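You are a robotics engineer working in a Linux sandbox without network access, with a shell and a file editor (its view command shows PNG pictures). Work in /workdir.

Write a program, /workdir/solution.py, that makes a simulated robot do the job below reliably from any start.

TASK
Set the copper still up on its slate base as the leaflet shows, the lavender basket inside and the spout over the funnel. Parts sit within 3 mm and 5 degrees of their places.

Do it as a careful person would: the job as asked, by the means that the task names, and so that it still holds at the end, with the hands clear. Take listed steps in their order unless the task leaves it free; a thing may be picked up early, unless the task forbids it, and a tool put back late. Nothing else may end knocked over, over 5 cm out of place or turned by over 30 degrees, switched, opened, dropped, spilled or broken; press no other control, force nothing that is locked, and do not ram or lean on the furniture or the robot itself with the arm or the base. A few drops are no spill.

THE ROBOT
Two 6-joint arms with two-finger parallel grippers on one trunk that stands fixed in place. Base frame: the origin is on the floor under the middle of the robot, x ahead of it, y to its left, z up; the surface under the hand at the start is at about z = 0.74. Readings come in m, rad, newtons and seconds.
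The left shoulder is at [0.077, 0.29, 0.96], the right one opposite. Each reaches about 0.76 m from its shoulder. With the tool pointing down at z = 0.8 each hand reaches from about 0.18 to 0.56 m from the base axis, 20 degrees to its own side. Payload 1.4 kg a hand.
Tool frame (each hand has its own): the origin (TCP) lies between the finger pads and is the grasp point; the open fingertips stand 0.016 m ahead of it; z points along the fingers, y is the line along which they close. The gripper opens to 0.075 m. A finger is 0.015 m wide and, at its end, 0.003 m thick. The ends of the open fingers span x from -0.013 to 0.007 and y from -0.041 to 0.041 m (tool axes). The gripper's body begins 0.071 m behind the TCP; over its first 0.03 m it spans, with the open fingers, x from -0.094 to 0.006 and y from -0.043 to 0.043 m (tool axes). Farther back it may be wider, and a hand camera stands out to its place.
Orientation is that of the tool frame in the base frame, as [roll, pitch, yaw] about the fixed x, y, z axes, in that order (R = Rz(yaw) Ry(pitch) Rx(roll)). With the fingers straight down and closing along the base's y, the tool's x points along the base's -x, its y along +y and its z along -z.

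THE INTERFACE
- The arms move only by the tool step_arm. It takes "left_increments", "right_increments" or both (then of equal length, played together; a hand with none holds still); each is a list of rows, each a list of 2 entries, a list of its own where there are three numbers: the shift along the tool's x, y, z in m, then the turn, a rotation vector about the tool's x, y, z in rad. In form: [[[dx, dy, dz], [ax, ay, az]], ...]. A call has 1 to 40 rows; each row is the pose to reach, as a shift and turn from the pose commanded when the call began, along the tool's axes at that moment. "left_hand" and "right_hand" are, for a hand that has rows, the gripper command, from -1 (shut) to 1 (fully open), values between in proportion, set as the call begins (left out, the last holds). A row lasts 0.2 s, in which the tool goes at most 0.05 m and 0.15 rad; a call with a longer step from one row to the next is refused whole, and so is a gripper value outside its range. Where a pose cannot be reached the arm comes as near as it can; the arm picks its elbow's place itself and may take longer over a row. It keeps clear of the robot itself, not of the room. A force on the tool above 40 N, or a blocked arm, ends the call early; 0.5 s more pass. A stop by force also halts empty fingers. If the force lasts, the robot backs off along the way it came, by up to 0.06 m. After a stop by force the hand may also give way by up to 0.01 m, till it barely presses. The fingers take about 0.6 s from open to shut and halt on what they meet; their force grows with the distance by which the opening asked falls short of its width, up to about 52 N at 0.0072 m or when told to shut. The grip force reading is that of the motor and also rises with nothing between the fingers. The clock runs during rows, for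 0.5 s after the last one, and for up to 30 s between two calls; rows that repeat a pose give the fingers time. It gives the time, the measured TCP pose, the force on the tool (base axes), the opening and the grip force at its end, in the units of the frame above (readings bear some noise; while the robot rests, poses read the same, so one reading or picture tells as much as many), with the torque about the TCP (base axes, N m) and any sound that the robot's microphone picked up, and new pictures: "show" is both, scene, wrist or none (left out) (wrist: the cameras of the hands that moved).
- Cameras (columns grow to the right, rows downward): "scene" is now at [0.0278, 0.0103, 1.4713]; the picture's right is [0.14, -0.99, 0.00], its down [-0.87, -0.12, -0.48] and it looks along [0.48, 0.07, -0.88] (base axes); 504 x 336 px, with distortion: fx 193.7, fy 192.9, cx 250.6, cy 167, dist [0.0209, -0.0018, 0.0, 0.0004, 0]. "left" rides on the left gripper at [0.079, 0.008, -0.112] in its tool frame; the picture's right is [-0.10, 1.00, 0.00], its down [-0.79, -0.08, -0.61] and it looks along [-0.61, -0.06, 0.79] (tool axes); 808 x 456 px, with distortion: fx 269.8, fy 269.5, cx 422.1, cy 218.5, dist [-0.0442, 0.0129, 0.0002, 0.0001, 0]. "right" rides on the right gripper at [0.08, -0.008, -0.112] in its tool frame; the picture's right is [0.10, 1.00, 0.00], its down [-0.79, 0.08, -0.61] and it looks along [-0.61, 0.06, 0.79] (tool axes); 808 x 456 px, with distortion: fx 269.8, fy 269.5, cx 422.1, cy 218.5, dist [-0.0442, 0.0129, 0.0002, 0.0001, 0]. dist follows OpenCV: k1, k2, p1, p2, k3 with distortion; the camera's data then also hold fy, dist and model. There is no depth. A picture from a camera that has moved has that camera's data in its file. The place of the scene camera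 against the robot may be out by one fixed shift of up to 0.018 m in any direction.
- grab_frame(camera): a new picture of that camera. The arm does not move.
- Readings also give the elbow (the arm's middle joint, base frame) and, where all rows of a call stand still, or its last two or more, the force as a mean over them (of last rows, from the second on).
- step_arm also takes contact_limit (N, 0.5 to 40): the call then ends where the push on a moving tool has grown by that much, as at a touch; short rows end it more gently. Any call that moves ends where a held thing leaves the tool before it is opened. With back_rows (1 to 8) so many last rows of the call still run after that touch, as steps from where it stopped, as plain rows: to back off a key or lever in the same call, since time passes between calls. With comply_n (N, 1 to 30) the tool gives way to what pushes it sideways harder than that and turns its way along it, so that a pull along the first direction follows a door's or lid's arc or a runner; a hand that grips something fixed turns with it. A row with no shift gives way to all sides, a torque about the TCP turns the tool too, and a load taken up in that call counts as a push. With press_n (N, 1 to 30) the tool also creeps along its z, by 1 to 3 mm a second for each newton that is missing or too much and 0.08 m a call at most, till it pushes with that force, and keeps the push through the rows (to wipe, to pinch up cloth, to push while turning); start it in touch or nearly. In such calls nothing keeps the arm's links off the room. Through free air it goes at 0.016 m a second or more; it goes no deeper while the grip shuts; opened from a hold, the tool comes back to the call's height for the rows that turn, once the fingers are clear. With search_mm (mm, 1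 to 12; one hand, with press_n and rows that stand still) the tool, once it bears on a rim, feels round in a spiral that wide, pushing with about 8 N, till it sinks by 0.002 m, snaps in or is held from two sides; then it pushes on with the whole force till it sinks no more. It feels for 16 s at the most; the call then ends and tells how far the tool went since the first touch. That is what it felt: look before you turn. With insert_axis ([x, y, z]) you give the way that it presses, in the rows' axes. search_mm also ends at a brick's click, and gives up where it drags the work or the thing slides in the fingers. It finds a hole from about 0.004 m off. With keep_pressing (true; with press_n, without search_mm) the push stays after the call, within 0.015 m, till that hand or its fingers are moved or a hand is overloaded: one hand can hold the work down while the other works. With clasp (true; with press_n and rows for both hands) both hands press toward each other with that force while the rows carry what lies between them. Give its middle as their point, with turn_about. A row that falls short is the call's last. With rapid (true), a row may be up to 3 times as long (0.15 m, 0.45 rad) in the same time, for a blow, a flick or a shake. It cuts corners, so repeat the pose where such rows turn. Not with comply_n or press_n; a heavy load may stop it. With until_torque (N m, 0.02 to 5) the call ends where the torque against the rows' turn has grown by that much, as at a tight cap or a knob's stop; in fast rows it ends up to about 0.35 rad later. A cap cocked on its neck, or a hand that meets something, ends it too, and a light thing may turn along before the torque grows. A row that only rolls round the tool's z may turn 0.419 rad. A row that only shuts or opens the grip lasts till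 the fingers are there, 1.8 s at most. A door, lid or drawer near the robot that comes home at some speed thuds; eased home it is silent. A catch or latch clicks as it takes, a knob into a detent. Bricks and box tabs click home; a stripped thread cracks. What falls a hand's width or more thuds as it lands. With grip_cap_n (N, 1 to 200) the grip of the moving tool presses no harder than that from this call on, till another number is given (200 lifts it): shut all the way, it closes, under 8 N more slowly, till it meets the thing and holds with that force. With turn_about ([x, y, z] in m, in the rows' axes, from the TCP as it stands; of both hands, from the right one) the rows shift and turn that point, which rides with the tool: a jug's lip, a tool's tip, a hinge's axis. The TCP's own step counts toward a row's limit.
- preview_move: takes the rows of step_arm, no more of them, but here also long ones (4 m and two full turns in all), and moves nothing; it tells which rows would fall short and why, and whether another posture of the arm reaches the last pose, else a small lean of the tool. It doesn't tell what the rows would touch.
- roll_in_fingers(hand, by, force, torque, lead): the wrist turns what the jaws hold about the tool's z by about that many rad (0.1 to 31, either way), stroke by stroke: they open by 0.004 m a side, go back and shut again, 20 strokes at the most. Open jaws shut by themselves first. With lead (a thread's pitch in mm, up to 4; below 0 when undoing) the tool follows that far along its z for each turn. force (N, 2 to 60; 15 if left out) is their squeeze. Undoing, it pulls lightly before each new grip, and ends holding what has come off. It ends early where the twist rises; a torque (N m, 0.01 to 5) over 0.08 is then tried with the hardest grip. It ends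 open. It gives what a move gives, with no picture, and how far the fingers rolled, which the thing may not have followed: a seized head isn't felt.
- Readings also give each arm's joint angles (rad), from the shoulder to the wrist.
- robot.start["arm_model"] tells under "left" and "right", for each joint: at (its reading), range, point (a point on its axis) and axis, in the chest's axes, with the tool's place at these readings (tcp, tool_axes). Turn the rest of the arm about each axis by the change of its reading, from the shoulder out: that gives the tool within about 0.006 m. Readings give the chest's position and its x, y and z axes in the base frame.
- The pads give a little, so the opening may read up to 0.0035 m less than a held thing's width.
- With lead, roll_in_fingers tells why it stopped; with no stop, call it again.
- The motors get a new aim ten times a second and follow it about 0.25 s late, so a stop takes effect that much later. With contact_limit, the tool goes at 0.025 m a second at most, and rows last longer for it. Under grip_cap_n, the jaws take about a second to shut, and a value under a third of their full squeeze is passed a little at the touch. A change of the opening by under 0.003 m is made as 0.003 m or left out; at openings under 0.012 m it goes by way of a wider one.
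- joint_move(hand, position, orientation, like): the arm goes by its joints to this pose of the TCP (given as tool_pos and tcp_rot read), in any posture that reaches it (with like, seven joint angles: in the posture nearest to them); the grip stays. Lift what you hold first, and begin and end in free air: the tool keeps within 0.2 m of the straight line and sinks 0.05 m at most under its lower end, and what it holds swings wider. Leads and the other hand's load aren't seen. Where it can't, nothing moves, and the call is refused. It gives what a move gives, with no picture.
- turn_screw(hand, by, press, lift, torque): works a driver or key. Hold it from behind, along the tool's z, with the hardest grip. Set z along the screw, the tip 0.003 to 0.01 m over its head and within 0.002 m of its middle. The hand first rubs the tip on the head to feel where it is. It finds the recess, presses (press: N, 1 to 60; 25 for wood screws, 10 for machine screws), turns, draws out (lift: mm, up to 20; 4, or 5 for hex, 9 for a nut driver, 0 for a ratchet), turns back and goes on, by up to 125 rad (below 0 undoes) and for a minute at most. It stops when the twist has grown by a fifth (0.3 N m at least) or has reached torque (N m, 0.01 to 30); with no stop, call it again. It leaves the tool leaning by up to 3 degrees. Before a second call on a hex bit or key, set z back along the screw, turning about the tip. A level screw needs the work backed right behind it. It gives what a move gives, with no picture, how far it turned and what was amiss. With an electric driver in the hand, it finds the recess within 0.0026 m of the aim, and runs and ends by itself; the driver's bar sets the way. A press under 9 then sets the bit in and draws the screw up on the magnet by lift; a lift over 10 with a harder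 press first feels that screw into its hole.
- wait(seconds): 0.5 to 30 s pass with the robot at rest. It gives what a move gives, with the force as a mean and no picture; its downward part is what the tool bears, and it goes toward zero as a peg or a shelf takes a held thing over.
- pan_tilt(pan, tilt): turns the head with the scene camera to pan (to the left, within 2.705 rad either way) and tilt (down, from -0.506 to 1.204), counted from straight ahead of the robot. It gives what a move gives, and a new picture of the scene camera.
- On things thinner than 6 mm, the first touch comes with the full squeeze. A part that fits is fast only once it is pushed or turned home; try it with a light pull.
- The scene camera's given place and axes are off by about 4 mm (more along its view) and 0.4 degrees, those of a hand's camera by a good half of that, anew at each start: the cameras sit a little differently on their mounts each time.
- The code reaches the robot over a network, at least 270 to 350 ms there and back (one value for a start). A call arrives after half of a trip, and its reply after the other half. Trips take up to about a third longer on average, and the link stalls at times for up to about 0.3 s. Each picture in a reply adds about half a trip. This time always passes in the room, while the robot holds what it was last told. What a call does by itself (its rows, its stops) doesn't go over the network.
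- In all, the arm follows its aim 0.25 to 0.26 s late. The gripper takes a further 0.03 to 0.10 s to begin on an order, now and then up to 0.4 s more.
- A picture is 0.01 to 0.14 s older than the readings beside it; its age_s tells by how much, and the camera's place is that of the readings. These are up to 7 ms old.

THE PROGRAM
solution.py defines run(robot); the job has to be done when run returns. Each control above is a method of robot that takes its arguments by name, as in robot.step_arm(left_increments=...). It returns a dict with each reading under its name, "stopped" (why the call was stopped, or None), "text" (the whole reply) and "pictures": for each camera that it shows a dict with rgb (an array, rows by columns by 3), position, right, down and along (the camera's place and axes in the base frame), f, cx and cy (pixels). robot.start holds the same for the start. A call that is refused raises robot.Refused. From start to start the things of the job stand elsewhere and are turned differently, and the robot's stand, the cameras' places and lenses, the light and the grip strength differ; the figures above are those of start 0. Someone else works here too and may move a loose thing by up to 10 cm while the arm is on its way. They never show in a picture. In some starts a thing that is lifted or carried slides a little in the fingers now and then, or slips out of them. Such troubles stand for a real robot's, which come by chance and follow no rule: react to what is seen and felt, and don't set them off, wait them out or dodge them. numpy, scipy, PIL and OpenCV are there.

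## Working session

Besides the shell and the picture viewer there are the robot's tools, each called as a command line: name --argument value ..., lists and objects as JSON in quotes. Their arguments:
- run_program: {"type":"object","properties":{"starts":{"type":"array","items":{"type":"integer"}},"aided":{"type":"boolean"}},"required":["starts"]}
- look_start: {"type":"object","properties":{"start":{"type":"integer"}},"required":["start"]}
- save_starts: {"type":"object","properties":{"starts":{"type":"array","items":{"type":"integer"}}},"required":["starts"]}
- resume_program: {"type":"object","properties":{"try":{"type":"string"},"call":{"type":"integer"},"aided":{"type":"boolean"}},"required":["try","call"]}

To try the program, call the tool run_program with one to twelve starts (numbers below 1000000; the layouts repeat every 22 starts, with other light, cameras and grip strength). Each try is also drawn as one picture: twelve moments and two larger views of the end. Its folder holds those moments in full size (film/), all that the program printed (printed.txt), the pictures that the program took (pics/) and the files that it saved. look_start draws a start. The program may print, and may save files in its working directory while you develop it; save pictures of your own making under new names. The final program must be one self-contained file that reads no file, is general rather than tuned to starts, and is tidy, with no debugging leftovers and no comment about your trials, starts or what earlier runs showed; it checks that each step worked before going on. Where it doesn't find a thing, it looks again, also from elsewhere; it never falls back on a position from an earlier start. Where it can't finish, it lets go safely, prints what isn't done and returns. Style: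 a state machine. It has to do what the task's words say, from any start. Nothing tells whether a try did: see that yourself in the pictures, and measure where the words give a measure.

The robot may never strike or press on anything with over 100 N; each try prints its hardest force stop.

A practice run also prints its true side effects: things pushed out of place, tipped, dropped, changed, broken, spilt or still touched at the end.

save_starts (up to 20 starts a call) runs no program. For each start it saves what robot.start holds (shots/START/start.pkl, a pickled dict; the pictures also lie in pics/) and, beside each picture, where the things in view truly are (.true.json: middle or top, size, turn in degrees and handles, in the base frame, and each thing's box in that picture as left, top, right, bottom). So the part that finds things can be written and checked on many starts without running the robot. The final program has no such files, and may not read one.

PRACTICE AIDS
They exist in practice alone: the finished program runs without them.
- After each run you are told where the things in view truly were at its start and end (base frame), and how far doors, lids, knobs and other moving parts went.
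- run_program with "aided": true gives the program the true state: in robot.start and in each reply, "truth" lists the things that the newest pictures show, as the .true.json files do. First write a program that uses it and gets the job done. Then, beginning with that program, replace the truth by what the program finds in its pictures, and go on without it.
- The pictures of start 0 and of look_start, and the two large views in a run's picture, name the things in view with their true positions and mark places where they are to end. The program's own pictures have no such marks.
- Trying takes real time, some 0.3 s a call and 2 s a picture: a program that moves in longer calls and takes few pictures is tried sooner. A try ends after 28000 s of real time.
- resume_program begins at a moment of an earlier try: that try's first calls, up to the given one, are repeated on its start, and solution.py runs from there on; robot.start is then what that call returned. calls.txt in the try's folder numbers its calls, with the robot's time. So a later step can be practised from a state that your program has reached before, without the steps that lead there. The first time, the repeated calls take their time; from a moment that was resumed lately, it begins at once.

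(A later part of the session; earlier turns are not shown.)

run_program --starts '[1000,1001,1002,1003,1004,1005,1006,1007]'

```text
start 1000: the program ran to its end; ended at 760 s after 296 calls; force stops 0; side effects: none; picture: runs/030_start1000/film.png
truly, at the start (base frame, m): slate still base middle [0.355, 0.098, 0.753], turned -90.0 degrees; spirit burner middle [0.367, 0.338, 0.762], turned -25.0 degrees; wide iron stand middle [0.354, 0.459, 0.77], turned 104.0 degrees; copper boiler middle [0.496, 0.481, 0.778], turned -88.0 degrees; lavender basket middle [0.237, 0.235, 0.769], turned 16.0 degrees; onion dome middle [0.49, 0.217, 0.781], turned -165.0 degrees; small glass flask middle [0.329, -0.195, 0.768], turned 0.0 degrees; enamel funnel middle [0.239, -0.032, 0.757], turned -169.0 degrees; tall iron stand middle [0.224, -0.241, 0.785], turned -96.0 degrees; cooling pot middle [0.536, -0.241, 0.785], turned -77.0 degrees; swan neck pipe middle [0.549, -0.136, 0.75], turned 117.0 degrees; thermometer middle [0.193, 0.099, 0.749], turned 119.0 degrees; drilled oak block middle [0.368, -0.122, 0.762], turned -180.0 degrees; leaflet middle [0.657, 0.099, 0.873], turned -90.0 degrees; address label middle [0.26, 0.61, 0.815], turned -90.0 degrees; label feeder middle [0.286, 0.61, 0.777], turned -90.0 degrees
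truly, at the end (base frame, m): slate still base middle [0.355, 0.098, 0.753], turned -90.0 degrees; spirit burner middle [0.354, 0.19, 0.78], turned -56.0 degrees; wide iron stand middle [0.354, 0.189, 0.788], turned 90.0 degrees; copper boiler middle [0.355, 0.189, 0.848], turned -134.0 degrees; onion dome middle [0.355, 0.19, 0.913], turned 8.0 degrees; small glass flask middle [0.354, -0.022, 0.786], turned 15.0 degrees; enamel funnel middle [0.355, -0.022, 0.817], turned 177.0 degrees; tall iron stand middle [0.356, 0.051, 0.803], turned -90.0 degrees; cooling pot middle [0.355, 0.033, 0.885], turned -91.0 degrees; swan neck pipe middle [0.355, 0.12, 0.956], turned -90.0 degrees; thermometer middle [0.286, 0.264, 0.749], turned 83.0 degrees; address label middle [0.26, 0.61, 0.815], turned -90.0 degrees; label feeder middle [0.286, 0.61, 0.777], turned -90.0 degrees; drilled oak block middle [0.368, -0.122, 0.762], turned -180.0 degrees
truly, parts that move: brown carton right bottom flap turns from 90 (shut) to 0 (open) degrees: -0 at the start, -0 to -0 on the way, -0 at the end; brown carton right wall turns from 90 (shut) to 0 (open) degrees: 2 at the start, 2 to 2 on the way, 2 at the end; brown carton right top flap turns from 90 (shut) to 0 (open) degrees: -0 at the start, -0 to -0 on the way, -0 at the end; brown carton back wall turns from 90 (shut) to 0 (open) degrees: 178 at the start, 178 to 178 on the way, 178 at the end
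dome: the left arm was halted: stopped in row 12 (left hand): the held thing left the tool; the commanded pose is now the measured one
thermometer: things are not as they were
thermometer: no grasp is within reach
thermometer: no grasp is within reach
thermometer: no grasp is within reach
thermometer: no grasp is within reach
thermometer: no grasp is within reach
thermometer: no grasp is within reach
thermometer: no grasp is within reach
thermometer: no grasp is within reach
thermometer: no grasp is within reach
thermometer: no grasp is within reach
Not done: thermometer

start 1001: the program ran to its end; ended at 677 s after 282 calls; force stops 0; side effects: none; picture: runs/030_start1001/film.png
truly, at the start (base frame, m): slate still base middle [0.405, 0.148, 0.753], turned -90.0 degrees; spirit burner middle [0.528, 0.208, 0.762], turned 1.0 degrees; wide iron stand middle [0.341, 0.423, 0.77], turned -118.0 degrees; copper boiler middle [0.522, 0.417, 0.778], turned 135.0 degrees; lavender basket middle [0.455, 0.548, 0.769], turned 178.0 degrees; onion dome middle [0.279, 0.235, 0.781], turned 3.0 degrees; small glass flask middle [0.396, -0.166, 0.768], turned 88.0 degrees; enamel funnel middle [0.294, 0.096, 0.757], turned 148.0 degrees; tall iron stand middle [0.28, -0.179, 0.785], turned -71.0 degrees; cooling pot middle [0.541, -0.214, 0.785], turned 36.0 degrees; swan neck pipe middle [0.574, -0.047, 0.75], turned -64.0 degrees; thermometer middle [0.353, -0.133, 0.749], turned -49.0 degrees; drilled oak block middle [0.422, -0.08, 0.762], turned -179.0 degrees; leaflet middle [0.727, 0.22, 0.873], turned -88.0 degrees; address label middle [0.31, 0.66, 0.815], turned -90.0 degrees
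truly, at the end (base frame, m): slate still base middle [0.405, 0.148, 0.753], turned -90.0 degrees; spirit burner middle [0.404, 0.241, 0.78], turned 0.0 degrees; wide iron stand middle [0.405, 0.239, 0.788], turned -178.0 degrees; copper boiler middle [0.405, 0.239, 0.848], turned 105.0 degrees; onion dome middle [0.405, 0.24, 0.913], turned 17.0 degrees; small glass flask middle [0.405, 0.028, 0.786], turned 118.0 degrees; enamel funnel middle [0.405, 0.027, 0.817], turned 134.0 degrees; tall iron stand middle [0.404, 0.1, 0.803], turned -90.0 degrees; cooling pot middle [0.405, 0.084, 0.885], turned -90.0 degrees; swan neck pipe middle [0.406, 0.171, 0.956], turned -90.0 degrees; thermometer middle [0.406, 0.24, 1.012], turned 145.0 degrees; address label middle [0.31, 0.66, 0.815], turned -90.0 degrees; label feeder middle [0.336, 0.66, 0.777], turned -90.0 degrees; drilled oak block middle [0.422, -0.08, 0.762], turned -179.0 degrees
truly, parts that move: brown carton back bottom flap turns from 90 (shut) to 0 (open) degrees: 0 at the start, 0 to 0 on the way, 0 at the end
The still is set up.

start 1002: the program ran to its end; ended at 670 s after 281 calls; force stops 0; side effects: none; picture: runs/030_start1002/film.png
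truly, at the start (base frame, m): slate still base middle [0.403, 0.031, 0.753], turned -92.0 degrees; spirit burner middle [0.266, 0.2, 0.762], turned 64.0 degrees; wide iron stand middle [0.38, 0.331, 0.77], turned -58.0 degrees; copper boiler middle [0.603, 0.391, 0.778], turned 42.0 degrees; lavender basket middle [0.264, 0.069, 0.769], turned -5.0 degrees; onion dome middle [0.544, 0.081, 0.781], turned 4.0 degrees; small glass flask middle [0.583, -0.102, 0.768], turned 28.0 degrees; enamel funnel middle [0.267, -0.05, 0.757], turned 171.0 degrees; tall iron stand middle [0.368, -0.261, 0.785], turned -98.0 degrees; cooling pot middle [0.518, -0.272, 0.785], turned -85.0 degrees; swan neck pipe middle [0.485, -0.172, 0.786], turned 180.0 degrees; thermometer middle [0.551, -0.034, 0.749], turned 107.0 degrees; drilled oak block middle [0.418, -0.172, 0.762], turned -180.0 degrees
truly, at the end (base frame, m): slate still base middle [0.403, 0.031, 0.753], turned -92.0 degrees; spirit burner middle [0.406, 0.124, 0.78], turned 62.0 degrees; wide iron stand middle [0.405, 0.123, 0.788], turned -92.0 degrees; copper boiler middle [0.406, 0.122, 0.848], turned 11.0 degrees; onion dome middle [0.406, 0.123, 0.913], turned 5.0 degrees; small glass flask middle [0.399, -0.088, 0.786], turned 42.0 degrees; enamel funnel middle [0.4, -0.088, 0.817], turned 154.0 degrees; tall iron stand middle [0.402, -0.015, 0.803], turned -92.0 degrees; cooling pot middle [0.4, -0.033, 0.885], turned -92.0 degrees; swan neck pipe middle [0.403, 0.054, 0.956], turned -92.0 degrees; thermometer middle [0.406, 0.124, 1.012], turned 144.0 degrees; address label middle [0.31, 0.56, 0.815], turned -90.0 degrees; label feeder middle [0.336, 0.56, 0.777], turned -90.0 degrees; drilled oak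 block middle [0.417, -0.172, 0.762], turned 180.0 degrees; brown carton back bottom flap middle [0.284, 0.785, 0.751], turned to 0.0 degrees (shut 90.0, open 0.0); brown carton back wall middle [0.373, 0.785, 0.751], turned to 178.0 degrees (shut 90.0, open 0.0)
truly, parts that move: brown carton back bottom flap turns from 90 (shut) to 0 (open) degrees: 0 at the start, 0 to 0 on the way, 0 at the end; brown carton right bottom flap turns from 90 (shut) to 0 (open) degrees: -0 at the start, -0 to -0 on the way, -0 at the end; brown carton right top flap turns from 90 (shut) to 0 (open) degrees: -0 at the start, -0 to -0 on the way, -0 at the end; brown carton right wall turns from 90 (shut) to 0 (open) degrees: 2 at the start, 2 to 2 on the way, 2 at the end; brown carton back wall turns from 90 (shut) to 0 (open) degrees: 178 at the start, 178 to 178 on the way, 178 at the end
pot: the right arm was halted: stopped in row 5 (right hand): the held thing left the tool; the commanded pose is now the measured one
The still is set up.

start 1003: the program ran to its end; ended at 731 s after 301 calls; force stops 0; side effects: none; picture: runs/030_start1003/film.png
truly, at the start (base frame, m): slate still base middle [0.455, 0.048, 0.753], turned -90.0 degrees; spirit burner middle [0.583, 0.463, 0.762], turned -101.0 degrees; wide iron stand middle [0.382, 0.414, 0.77], turned -18.0 degrees; copper boiler middle [0.569, 0.329, 0.778], turned -61.0 degrees; lavender basket middle [0.314, 0.244, 0.769], turned 22.0 degrees; onion dome middle [0.589, 0.076, 0.781], turned -80.0 degrees; small glass flask middle [0.423, -0.313, 0.768], turned -102.0 degrees; enamel funnel middle [0.315, -0.128, 0.753], turned -30.0 degrees; tall iron stand middle [0.309,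 -0.272, 0.785], turned 75.0 degrees; cooling pot middle [0.604, -0.332, 0.785], turned -3.0 degrees; swan neck pipe middle [0.57, -0.158, 0.759], turned 80.0 degrees; thermometer middle [0.582, -0.045, 0.749], turned -40.0 degrees; drilled oak block middle [0.467, -0.172, 0.762], turned -180.0 degrees
truly, at the end (base frame, m): slate still base middle [0.455, 0.047, 0.753], turned -90.0 degrees; spirit burner middle [0.455, 0.139, 0.78], turned -147.0 degrees; wide iron stand middle [0.454, 0.141, 0.788], turned -90.0 degrees; copper boiler middle [0.454, 0.14, 0.848], turned -92.0 degrees; onion dome middle [0.455, 0.14, 0.913], turned -80.0 degrees; small glass flask middle [0.455, -0.071, 0.786], turned -72.0 degrees; enamel funnel middle [0.456, -0.071, 0.817], turned -75.0 degrees; tall iron stand middle [0.455, -0.001, 0.803], turned 90.0 degrees; cooling pot middle [0.456, -0.017, 0.885], turned -90.0 degrees; swan neck pipe middle [0.456, 0.069, 0.956], turned -90.0 degrees; thermometer middle [0.456, 0.139, 1.012], turned 3.0 degrees; address label middle [0.36, 0.56, 0.815], turned -90.0 degrees; label feeder middle [0.386, 0.56, 0.777], turned -90.0 degrees; drilled oak block middle [0.467, -0.172, 0.762], turned -180.0 degrees; brown carton back bottom flap middle [0.334, 0.785, 0.751], turned to 0.0 degrees (shut 90.0, open 0.0)
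truly, parts that move: brown carton back bottom flap turns from 90 (shut) to 0 (open) degrees: 0 at the start, 0 to 0 on the way, 0 at the end; brown carton right bottom flap turns from 90 (shut) to 0 (open) degrees: -0 at the start, -0 to -0 on the way, -0 at the end; brown carton right top flap turns from 90 (shut) to 0 (open) degrees: -0 at the start, -0 to -0 on the way, -0 at the end; brown carton right wall turns from 90 (shut) to 0 (open) degrees: 2 at the start, 2 to 2 on the way, 2 at the end; brown carton back top flap turns from 90 (shut) to 0 (open) degrees: 0 at the start, 0 to 0 on the way, 0 at the end
basket: the left arm was halted: stopped in row 5 (left hand): the held thing left the tool; the commanded pose is now the measured one
The still is set up.

start 1004: the program ran to its end; ended at 774 s after 308 calls; force stops 0; side effects: none; picture: runs/030_start1004/film.png
truly, at the start (base frame, m): slate still base middle [0.344, 0.034, 0.753], turned 2.0 degrees; spirit burner middle [0.405, 0.174, 0.762], turned 26.0 degrees; wide iron stand middle [0.217, 0.413, 0.77], turned -7.0 degrees; copper boiler middle [0.499, 0.476, 0.778], turned 93.0 degrees; lavender basket middle [0.278, 0.25, 0.769], turned 85.0 degrees; onion dome middle [0.368, 0.464, 0.781], turned -107.0 degrees; small glass flask middle [0.356, -0.238, 0.768], turned 14.0 degrees; enamel funnel middle [0.215, 0.151, 0.757], turned -122.0 degrees; tall iron stand middle [0.236, -0.231, 0.785], turned 108.0 degrees; cooling pot middle [0.514, -0.219, 0.785], turned 136.0 degrees; swan neck pipe middle [0.437, -0.107, 0.786], turned 179.0 degrees; thermometer middle [0.521, -0.046, 0.749], turned 95.0 degrees; drilled oak block middle [0.37, -0.105,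 0.762], turned 179.0 degrees; leaflet middle [0.681, 0.093, 0.873], turned -89.0 degrees
truly, at the end (base frame, m): slate still base middle [0.344, 0.034, 0.753], turned 2.0 degrees; spirit burner middle [0.252, 0.031, 0.78], turned -2.0 degrees; wide iron stand middle [0.252, 0.031, 0.788], turned -89.0 degrees; copper boiler middle [0.251, 0.032, 0.848], turned 19.0 degrees; onion dome middle [0.252, 0.032, 0.913], turned 166.0 degrees; small glass flask middle [0.463, 0.038, 0.786], turned 33.0 degrees; enamel funnel middle [0.462, 0.038, 0.817], turned -74.0 degrees; tall iron stand middle [0.391, 0.035, 0.803], turned 92.0 degrees; cooling pot middle [0.408, 0.037, 0.885], turned 1.0 degrees; swan neck pipe middle [0.322, 0.034, 0.956], turned 2.0 degrees; thermometer middle [0.251, 0.032, 1.012], turned 178.0 degrees; address label middle [0.26, 0.61, 0.815], turned -90.0 degrees; label feeder middle [0.286, 0.61, 0.777], turned -90.0 degrees; drilled oak block middle [0.37, -0.105, 0.762], turned 179.0 degrees
truly, parts that move: brown carton right bottom flap turns from 90 (shut) to 0 (open) degrees: -0 at the start, -0 to -0 on the way, -0 at the end; brown carton right wall turns from 90 (shut) to 0 (open) degrees: 2 at the start, 2 to 2 on the way, 2 at the end; brown carton back bottom flap turns from 90 (shut) to 0 (open) degrees: 0 at the start, 0 to 0 on the way, 0 at the end; brown carton right top flap turns from 90 (shut) to 0 (open) degrees: -0 at the start, -0 to -0 on the way, -0 at the end
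flask: things are not as they were
The still is set up.

start 1005: the program ran to its end; ended at 600 s after 245 calls; force stops 0; side effects: none; picture: runs/030_start1005/film.png
truly, at the start (base frame, m): slate still base middle [0.356, 0.044, 0.753], turned -86.0 degrees; spirit burner middle [0.283, 0.271, 0.762], turned -29.0 degrees; wide iron stand middle [0.302, 0.416, 0.77], turned -21.0 degrees; copper boiler middle [0.462, 0.401, 0.778], turned 177.0 degrees; lavender basket middle [0.501, 0.019, 0.769], turned -40.0 degrees; onion dome middle [0.511, 0.155, 0.781], turned 3.0 degrees; small glass flask middle [0.421, -0.3, 0.768], turned 116.0 degrees; enamel funnel middle [0.236, -0.087, 0.757], turned -91.0 degrees; tall iron stand middle [0.313, -0.255, 0.785], turned -180.0 degrees; cooling pot middle [0.526, -0.294, 0.785], turned 0.0 degrees; swan neck pipe middle [0.47, -0.147, 0.759], turned 115.0 degrees; thermometer middle [0.212, -0.024, 0.749], turned -79.0 degrees; drilled oak block middle [0.367, -0.172, 0.762], turned 180.0 degrees; leaflet middle [0.674, 0.017, 0.873], turned -90.0 degrees
truly, at the end (base frame, m): slate still base middle [0.356, 0.044, 0.753], turned -86.0 degrees; spirit burner middle [0.349, 0.136, 0.78], turned -55.0 degrees; wide iron stand middle [0.35, 0.136, 0.788], turned -86.0 degrees; copper boiler middle [0.35, 0.136, 0.848], turned 136.0 degrees; onion dome middle [0.349, 0.136, 0.913], turned -9.0 degrees; small glass flask middle [0.365, -0.075, 0.786], turned 150.0 degrees; enamel funnel middle [0.364, -0.075, 0.817], turned -101.0 degrees; tall iron stand middle [0.361, -0.004, 0.803], turned -176.0 degrees; cooling pot middle [0.361, -0.02, 0.885], turned -86.0 degrees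; swan neck pipe middle [0.355, 0.066, 0.956], turned -86.0 degrees; thermometer middle [0.35, 0.136, 1.012], turned 69.0 degrees; address label middle [0.26, 0.56, 0.815], turned -90.0 degrees; label feeder middle [0.286, 0.56, 0.777], turned -90.0 degrees; drilled oak block middle [0.367, -0.172, 0.762], turned -180.0 degrees; brown carton back bottom flap middle [0.234, 0.785, 0.751], turned to 0.0 degrees (shut 90.0, open 0.0); brown carton back wall middle [0.323, 0.785, 0.751], turned to 178.0 degrees (shut 90.0, open 0.0)
truly, parts that move: brown carton back bottom flap turns from 90 (shut) to 0 (open) degrees: 0 at the start, 0 to 0 on the way, 0 at the end; brown carton right bottom flap turns from 90 (shut) to 0 (open) degrees: -0 at the start, -0 to -0 on the way, -0 at the end; brown carton right top flap turns from 90 (shut) to 0 (open) degrees: -0 at the start, -0 to -0 on the way, -0 at the end; brown carton right wall turns from 90 (shut) to 0 (open) degrees: 2 at the start, 2 to 2 on the way, 2 at the end; brown carton back wall turns from 90 (shut) to 0 (open) degrees: 178 at the start, 178 to 178 on the way, 178 at the end
The still is set up.

start 1006: the program ran to its end; ended at 759 s after 303 calls; force stops 0; side effects: none; picture: runs/030_start1006/film.png
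truly, at the start (base frame, m): slate still base middle [0.326, -0.011, 0.753], turned 89.0 degrees; spirit burner middle [0.466, -0.007, 0.762], turned -111.0 degrees; wide iron stand middle [0.31, 0.322, 0.77], turned -179.0 degrees; copper boiler middle [0.645, 0.354, 0.778], turned 120.0 degrees; lavender basket middle [0.288, 0.204, 0.769], turned 20.0 degrees; onion dome middle [0.482, 0.138, 0.781], turned 174.0 degrees; small glass flask middle [0.394, -0.307, 0.768], turned 91.0 degrees; enamel funnel middle [0.215, 0.004, 0.757], turned -152.0 degrees; tall iron stand middle [0.273, -0.387, 0.785], turned -128.0 degrees; cooling pot middle [0.491, -0.35, 0.785], turned 94.0 degrees; swan neck pipe middle [0.448, -0.229, 0.786], turned 179.0 degrees; thermometer middle [0.481, -0.14, 0.749], turned -89.0 degrees; drilled oak block middle [0.381, -0.228, 0.762], turned 179.0 degrees; leaflet middle [0.664, -0.071, 0.873], turned -91.0 degrees
truly, at the end (base frame, m): slate still base middle [0.326, -0.011, 0.753], turned 89.0 degrees; spirit burner middle [0.324, -0.103, 0.78], turned -127.0 degrees; wide iron stand middle [0.324, -0.104, 0.788], turned 180.0 degrees; copper boiler middle [0.324, -0.104, 0.848], turned 56.0 degrees; onion dome middle [0.325, -0.103, 0.913], turned 144.0 degrees; small glass flask middle [0.327, 0.108, 0.786], turned 151.0 degrees; enamel funnel middle [0.327, 0.108, 0.817], turned -123.0 degrees; tall iron stand middle [0.327, 0.037, 0.803], turned -91.0 degrees; cooling pot middle [0.328, 0.054, 0.885], turned 90.0 degrees; swan neck pipe middle [0.326, -0.034, 0.956], turned 89.0 degrees; thermometer middle [0.325, -0.104, 1.012], turned 178.0 degrees; address label middle [0.26, 0.51, 0.815], turned -90.0 degrees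; label feeder middle [0.286, 0.51, 0.777], turned -90.0 degrees; drilled oak block middle [0.381, -0.228, 0.762], turned 179.0 degrees; brown carton right bottom flap middle [0.238, 0.7, 0.744], turned to -0.0 degrees (shut 90.0, open 0.0); brown carton back bottom flap middle [0.234, 0.735, 0.751], turned to 0.0 degrees (shut 90.0, open 0.0)
truly, parts that move: brown carton back bottom flap turns from 90 (shut) to 0 (open) degrees: 0 at the start, 0 to 0 on the way, 0 at the end; brown carton back wall turns from 90 (shut) to 0 (open) degrees: 178 at the start, 178 to 178 on the way, 178 at the end; brown carton right bottom flap turns from 90 (shut) to 0 (open) degrees: -0 at the start, -0 to -0 on the way, -0 at the end; brown carton right top flap turns from 90 (shut) to 0 (open) degrees: -0 at the start, -0 to -0 on the way, -0 at the end; brown carton right wall turns from 90 (shut) to 0 (open) degrees: 2 at the start, 2 to 2 on the way, 2 at the end
wide stand: the left arm was halted: stopped in row 5 (left hand): the held thing left the tool; the commanded pose is now the measured one
wide stand: things are not as they were
The still is set up.

start 1007: the program ran to its end; ended at 602 s after 254 calls; force stops 0; side effects: none; picture: runs/030_start1007/film.png
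truly, at the start (base frame, m): slate still base middle [0.416, 0.011, 0.753], turned -88.0 degrees; spirit burner middle [0.288, 0.207, 0.762], turned -180.0 degrees; wide iron stand middle [0.318, 0.362, 0.77], turned 25.0 degrees; copper boiler middle [0.495, 0.264, 0.778], turned 11.0 degrees; lavender basket middle [0.357, 0.244, 0.769], turned -89.0 degrees; onion dome middle [0.559, -0.04, 0.781], turned -176.0 degrees; small glass flask middle [0.463, -0.352, 0.768], turned 29.0 degrees; enamel funnel middle [0.304, -0.025, 0.757], turned -178.0 degrees; tall iron stand middle [0.3, -0.337, 0.785], turned -97.0 degrees; cooling pot middle [0.583, -0.339, 0.785], turned -98.0 degrees; swan neck pipe middle [0.465, -0.197, 0.777], turned 173.0 degrees; thermometer middle [0.236, 0.06, 0.749], turned -55.0 degrees; drilled oak block middle [0.431, -0.225, 0.762], turned 179.0 degrees; leaflet middle [0.726, 0.008, 0.873], turned -92.0 degrees
truly, at the end (base frame, m): slate still base middle [0.416, 0.011, 0.753], turned -88.0 degrees; spirit burner middle [0.413, 0.102, 0.78], turned -177.0 degrees; wide iron stand middle [0.412, 0.103, 0.788], turned 2.0 degrees; copper boiler middle [0.412, 0.102, 0.848], turned -16.0 degrees; onion dome middle [0.413, 0.102, 0.913], turned -175.0 degrees; small glass flask middle [0.42, -0.109, 0.786], turned 60.0 degrees; enamel funnel middle [0.419, -0.109, 0.817], turned 154.0 degrees; tall iron stand middle [0.418, -0.038, 0.803], turned -88.0 degrees; cooling pot middle [0.418, -0.055, 0.885], turned -88.0 degrees; swan neck pipe middle [0.416, 0.033, 0.956], turned -88.0 degrees; thermometer middle [0.414, 0.103, 1.012], turned 163.0 degrees; address label middle [0.31, 0.51, 0.815], turned -90.0 degrees; label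 feeder middle [0.336, 0.51, 0.777], turned -90.0 degrees; drilled oak block middle [0.431, -0.225, 0.762], turned 179.0 degrees; brown carton right bottom flap middle [0.288, 0.7, 0.744], turned to -0.0 degrees (shut 90.0, open 0.0); brown carton back bottom flap middle [0.284, 0.735, 0.751], turned to 0.0 degrees (shut 90.0, open 0.0)
truly, parts that move: brown carton back bottom flap turns from 90 (shut) to 0 (open) degrees: 0 at the start, 0 to 0 on the way, 0 at the end; brown carton right bottom flap turns from 90 (shut) to 0 (open) degrees: -0 at the start, -0 to -0 on the way, -0 at the end; brown carton right top flap turns from 90 (shut) to 0 (open) degrees: -0 at the start, -0 to -0 on the way, -0 at the end; brown carton right wall turns from 90 (shut) to 0 (open) degrees: 2 at the start, 2 to 2 on the way, 2 at the end; brown carton back wall turns from 90 (shut) to 0 (open) degrees: 178 at the start, 178 to 178 on the way, 178 at the end
The still is set up.
```

View /workdir/runs/030_start1000/film.png

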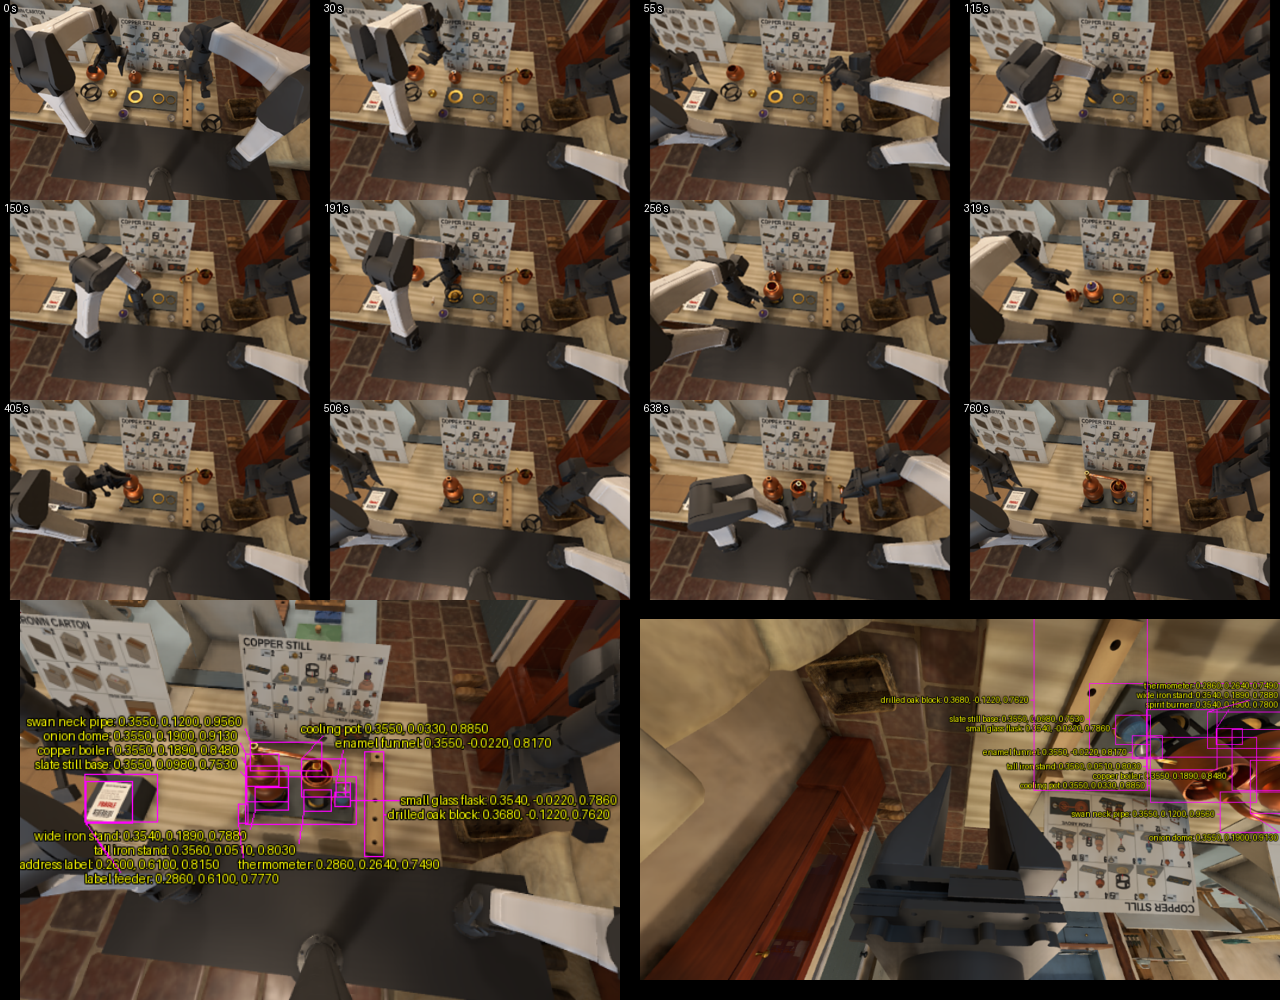

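```bash
cd /workdir && cat src/60* | head -c 14000; ls runs/030_start1000 runs/030_start1000/pics | head -30
```

```text
# ---------------------------------------------------------------- room for the arms

def finger_spheres():
    """Rows of x, y, z and radius that fill the finger on the +y side of a shut hand."""
    levels, fronts, thicknesses, backs = np.transpose([(z, b[0], c[1], d) for z, _, b, c, d in FINGER_SECTIONS])
    rows, z = [], levels[-1] - 1.4
    while z > -55:
        front, radius, back = (np.interp(z, levels, row) for row in (fronts, thicknesses / 2, backs))
        count = int((front - back) / max(1.9 * radius, 4)) + 1
        rows += [(x, radius, z, radius) for x in np.linspace(back + radius, front - radius, count)]
        z -= max(1.5 * radius, 4)
    return np.array(rows) * MM


FINGER_SPHERES = finger_spheres()
HAND_SPHERES = MM * np.array(
    [(x, y, z, 18) for x in (-82, -55, -28, -2) for y in (-32, -11, 11, 32) for z in (-75, -92)]
    + [(-44, 0, z, 38) for z in (-115, -145, -175, -200)] + [(83, 0, -120, 30), (52, 0, -120, 20), (22, 0, -115, 20)])
LINK_SPHERES = {3: MM * np.array([(0, 0, z, 46) for z in (0, 37, 74)] + [(-30, 0, 60, 44), (-60, 0, 74, 45)]),
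                2: MM * np.array([(0, 0, 0, 58)] + [(-60, 0, z, 52) for z in (10, 60, 110, 160, 205)]),
                1: MM * np.array([(0, 0, 200, 58)])}
GUARDED_FINGER = MM * np.array([(3, 1, 11, 10), (-6, -3, -10, 21), (-21, -7, -30, 30), (0, 10, -37, 15), (0, 19, -57, 14),
                                (-43, -4, -58, 36), (-84, 13, -61, 19)])
GUARDED_HAND = MM * np.array([(-14, 19, -77, 29), (-75, 24, -82, 25), (87, 0, -119, 22), (-45, 0, -172, 37)])
FAR = 60 * MM
PARK = {"left": pose(pointing_down(35 * DEG, 12 * DEG), (0.245, 0.45, 1.02)),
        "right": pose(pointing_down(0, 12 * DEG), (0.27, -0.32, 1.03))}


def finger_points(gaps, spheres=FINGER_SPHERES):
    """In the tool frame, for each gap: the centres of both fingers' spheres; and their radii."""
    one = spheres[:, :3] + np.multiply.outer(np.asarray(gaps) / 2, Y)[..., None, :]
    return np.concatenate([one, one * (1, -1, 1)], -2), np.tile(spheres[:, 3], 2)


def trunk_distance(points):
    """From points to the robot's deck, mast and shoulders."""
    x, y, z = np.moveaxis(points, -1, 0)
    deck = np.hypot(np.maximum(x - DECK_FRONT, 0), np.maximum(z - DECK_TOP, 0))
    shoulder = np.hypot(np.hypot(x - 0.06, np.abs(y) - 0.3), np.maximum(z - 0.978, 0)) - 0.055
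    return np.minimum(np.minimum(deck, shoulder), np.hypot(x, y) - 0.05)


def guard_clearances(calibration, q, gaps):
    """For true joint angles: how far the robot, which goes by its readings, is from refusing to come nearer to itself."""
    tools = forward(calibration.hand, q - calibration.values[:6])
    spheres = finger_points(gaps, GUARDED_FINGER), finger_points(0.0, GUARDED_HAND)
    return np.min([(trunk_distance(apply(tools, centres)) - radii).min(1) for centres, radii in spheres], 0)


def body(calibration, tools, q, gaps, load=None, rough=False):
    """An arm as spheres at each of many tool poses: centres, radii, and how many are of the fingers and the load."""
    fingers, radii = finger_points(gaps, FINGER_SPHERES[::4] + (0, 0, 0, 1.5 * MM) if rough else FINGER_SPHERES)
    if load is not None:
        fingers = np.concatenate([fingers, np.broadcast_to(load[:, :3], (len(tools), len(load), 3))], 1)
        radii = np.r_[radii, load[:, 3]]
    frames = link_frames(calibration.hand, q)
    centres = [apply(tools, fingers), apply(tools, HAND_SPHERES[:, :3])]
    centres += [apply(calibration.seat() @ frames[k], spheres[:, :3]) for k, spheres in LINK_SPHERES.items()]
    others = [spheres[:, 3] for spheres in (HAND_SPHERES, *LINK_SPHERES.values())]
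    return np.concatenate(centres, 1), np.concatenate([radii, *others]), len(radii)


def other(hand):
    return HANDS[1 - HANDS.index(hand)]


class Room:
    """What an arm has to keep clear of: table, wall, its stand, clutter, the known things and the other arm."""

    def __init__(self, world):
        self.world = world
        self.near_edge, self.right_edge = 0.15, -0.25
        self.clutter = self.heights = None
        self.bodies = {}
        self.floor, self.ghosts = TABLE_Z, []

    def set_clutter(self, heights):
        self.heights = heights
        cells = np.argwhere(heights[::2, ::2, None] > np.arange(0, 0.3, 2 * Volume.CELL)) * 2 * Volume.CELL
        self.clutter = Field(cells + (*TABLE_AREA[0], TABLE_Z), 2 * Volume.CELL, FAR) if len(cells) else None

    def open_places(self):
        """Points just over the table, all over the part of it that is free of tall things."""
        cells = np.argwhere(self.heights[::8, ::8] <= Volume.LOW_CLUTTER) * 8 * Volume.CELL + TABLE_AREA[0]
        cells = cells[(cells > (self.near_edge, self.right_edge)).all(1) & (cells[:, 0] < 0.72)]
        return np.column_stack([cells, np.full(len(cells), TABLE_Z + 25 * MM)])

    def set_arm(self, hand, tool, gap, load=None):
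        calibration = self.world.arms[hand]
        centres, radii, _ = body(calibration, tool[None], calibration.solve(tool[None])[0], [gap], load)
        self.bodies[hand] = np.float32(centres[0]), np.float32(radii)

    @contextlib.contextmanager
    def arms_parked(self, hands=HANDS):
        actual = dict(self.bodies)
        for hand in hands:
            self.set_arm(hand, PARK[hand], 0.0)
        try:
            yield
        finally:
            self.bodies = actual

    @contextlib.contextmanager
    def wary_of(self, names, ghosts):
        """Keeps the arms above things that may be anywhere, and off meshes at poses where these may still be."""
        heights = [np.ptp(MESHES[name].corners @ rot_x(roll)[2]) for name in names for roll in likely_rolls(name)]
        self.floor, self.ghosts = TABLE_Z + max(heights), ghosts
        try:
            yield
        finally:
            self.floor, self.ghosts = TABLE_Z, []

    def distances(self, points, radii, skip=(), beside=None):
        """From spheres to all but the table and the things to skip; beside names an arm that is in the way."""
        points, radii = np.float32(points), np.broadcast_to(np.float32(radii), points.shape[:-1])
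        wall = points[..., 1] - min(-0.48, self.right_edge - 0.18)
        distance = np.minimum(np.minimum(wall, trunk_distance(points)), FAR + radii)
        if self.clutter is not None:
            distance = np.minimum(distance, self.clutter(points) - 3 * MM)
        standing = [(thing.mesh, thing.pose) for thing in self.world.things.values()
                    if thing.pose is not None and thing.holder is None and thing.name not in skip]
        for mesh, M in standing + self.ghosts:
            corners = apply(M, mesh.corners)
            near = within_box(points, distance, corners.min(0), corners.max(0))
            distance[near] = np.minimum(distance[near], mesh.distance(apply(inverse(M), points[near])))
        if beside in self.bodies:
            centres, sizes = self.bodies[beside]
            near = within_box(points, distance, (centres - sizes[:, None]).min(0), (centres + sizes[:, None]).max(0))
            for group in (sizes < 6 * MM, (sizes >= 6 * MM) & (sizes < 25 * MM), sizes >= 25 * MM):
                found, k = cKDTree(centres[group]).query(points[near])
                distance[near] = np.minimum(distance[near], found - sizes[group][k])
        return distance - radii

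    def clearances(self, hand, tools, gaps, skip=(), load=None, rough=False):
        """For each tool pose: fingers to the table, fingers and load to all else, the rest of the arm to all."""
        calibration, gaps = self.world.arms[hand], np.broadcast_to(gaps, len(tools))
        q = calibration.solve(tools)[0]
        centres, radii, count = body(calibration, tools, q, gaps, load, rough)
        height, distance = centres[..., 2] - radii - self.floor, self.distances(centres, radii, skip, other(hand))
        rest = np.minimum(np.minimum(height, distance)[:, count:].min(1), guard_clearances(calibration, q, gaps) + MM)
        return np.column_stack([height[:, :count].min(1), distance[:, :count].min(1), rest])

    def path(self, hand, start, goal, gap, load=None, skip=()):
        """Tool poses from start to goal with the clearance at each, or None. A load is carried low."""
        best = None
        for lanes, bearing in ((0, 0), (4, np.pi / 2), (4, 0))[load is not None:]:
            tools, ends = self.lattice(hand, start, goal, lanes, bearing)
            shape, tools = tools.shape[:3], tools.reshape(-1, 4, 4)
            margin, clearance = self.world.arms[hand].solve(tools)[1], np.full(len(tools), -1.0)
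            reached = margin > min(0.04, *margin[ends] - 0.01)
            clearance[reached] = self.clearances(hand, tools[reached], gap, skip, load, rough=True).min(1)
            wanted = 40 * MM if load is None else 28 * MM
            toll = 1 + 30 * np.maximum(1 - clearance / wanted, 0) ** 3 + 20 * np.maximum(0.2 - margin, 0)
            if load is not None:
                toll += 12 * (tools[:, 2, 3] - tools[:, 2, 3].min())
            least = min(8 * MM, clearance[ends[0]] - 1.5 * MM, max(clearance[ends[1]] - 1.5 * MM, -6 * MM))
            route = cheapest_route(tools, np.where(reached & (clearance > least), toll, np.inf), shape, *ends)
            if route is not None:
                best = smoothed(tools[route]), clearance[route]
                if lanes or clearance[route].min() > min(20 * MM, *clearance[ends] - 3 * MM):
                    break
        return best

    def lattice(self, hand, start, goal, lanes, bearing):
        """Tool poses by progress, lane and height between two poses, and the indices of these two.

        The lanes are set off at a bearing to the way.
        """
        calibration, (a, b) = self.world.arms[hand], (start[:3, 3], goal[:3, 3])
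        q0, q1 = calibration.solve(np.array([start, goal]))[0]
        count = int(max(np.linalg.norm((b - a)[:2]) / 0.016, np.abs(q1 - q0).max() / 0.12)) + 3
        progress = np.linspace(0, 1, count)[:, None]
        R = (calibration.seat() @ forward(hand, q0 + progress * (q1 - q0)))[:, :3, :3]
        low, high = sorted((a[2], b[2]))
        heights = np.r_[low - 0.036, low - 0.018, np.linspace(low, high, int((high - low) / 0.018) + 2),
                        np.arange(high + 0.016, max(high + 0.1, 1.13), 0.018)]
        aside = np.arange(-lanes, lanes + 1)[:, None] * 0.028 * rot_z(heading(b - a) + bearing)[:, 0]
        places = ((a + progress * (b - a))[:, None] + aside)[:, :, None] * (1, 1, 0) + heights[:, None] * Z
        ends = [(k, lanes, np.abs(heights - z).argmin()) for k, z in ((0, a[2]), (count - 1, b[2]))]
        return pose(R[:, None, None], places), np.ravel_multi_index(np.transpose(ends), places.shape[:3])


def within_box(points, reach, low, high):
    outside = np.maximum(np.abs(points - np.float32(high + low) / 2) - np.float32(high - low) / 2, 0)
    return np.square(outside) @ np.ones(3, np.float32) < np.square(np.maximum(reach, 1e-3))


def cheapest_route(tools, toll, shape, first, last):
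    """The indices of the cheapest way through a lattice of poses, or None."""
    cells = np.argwhere(np.isfinite(toll).reshape(shape))
    sources, targets = [], []
    for step in itertools.product((0, 1), (-1, 0, 1), (-1, 0, 1)):
        inside = ((cells + step >= 0) & (cells + step < shape)).all(1) & any(step)
        sources.append(np.ravel_multi_index(cells[inside].T, shape))
        targets.append(np.ravel_multi_index((cells[inside] + step).T, shape))
    i, j = np.concatenate(sources), np.concatenate(targets)
    length = np.linalg.norm(tools[i, :3] * (0.05, 0.05, 0.05, 1) - tools[j, :3] * (0.05, 0.05, 0.05, 1), axis=(1, 2))
    cost = (length + 1e-6) * (toll[i] + toll[j])
    graph = sparse.csr_matrix((cost[np.isfinite(cost)], (i[np.isfinite(cost)], j[np.isfinite(cost)])), (len(toll),) * 2)
    before, route = sparse.csgraph.dijkstra(graph, indices=first, return_predecessors=True)[1], [last]
    while route[-1] != first:
        route.append(before[route[-1]])
        if route[-1] < 0:
            return None
    return route[::-1]


def smoothed(tools):
    tools = tools.copy()
    tools[1:-1, :3, 3] = (tools[:-2, :3, 3] + 3 * tools[1:-1, :3, 3] + tools[2:, :3, 3]) / 5
    return tools
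runs/030_start1000:
calls.txt
film
film.png
pics
printed.txt
solution.py

runs/030_start1000/pics:
000_left.json
000_left.png
000_right.json
000_right.png
000_scene.json
000_scene.png
003_left.json
003_left.png
005_left.json
005_left.png
006_left.json
006_left.png
008_left.json
008_left.png
009_left.json
009_left.png
011_left.json
011_left.png
012_left.json
012_left.png
014_left.json
```

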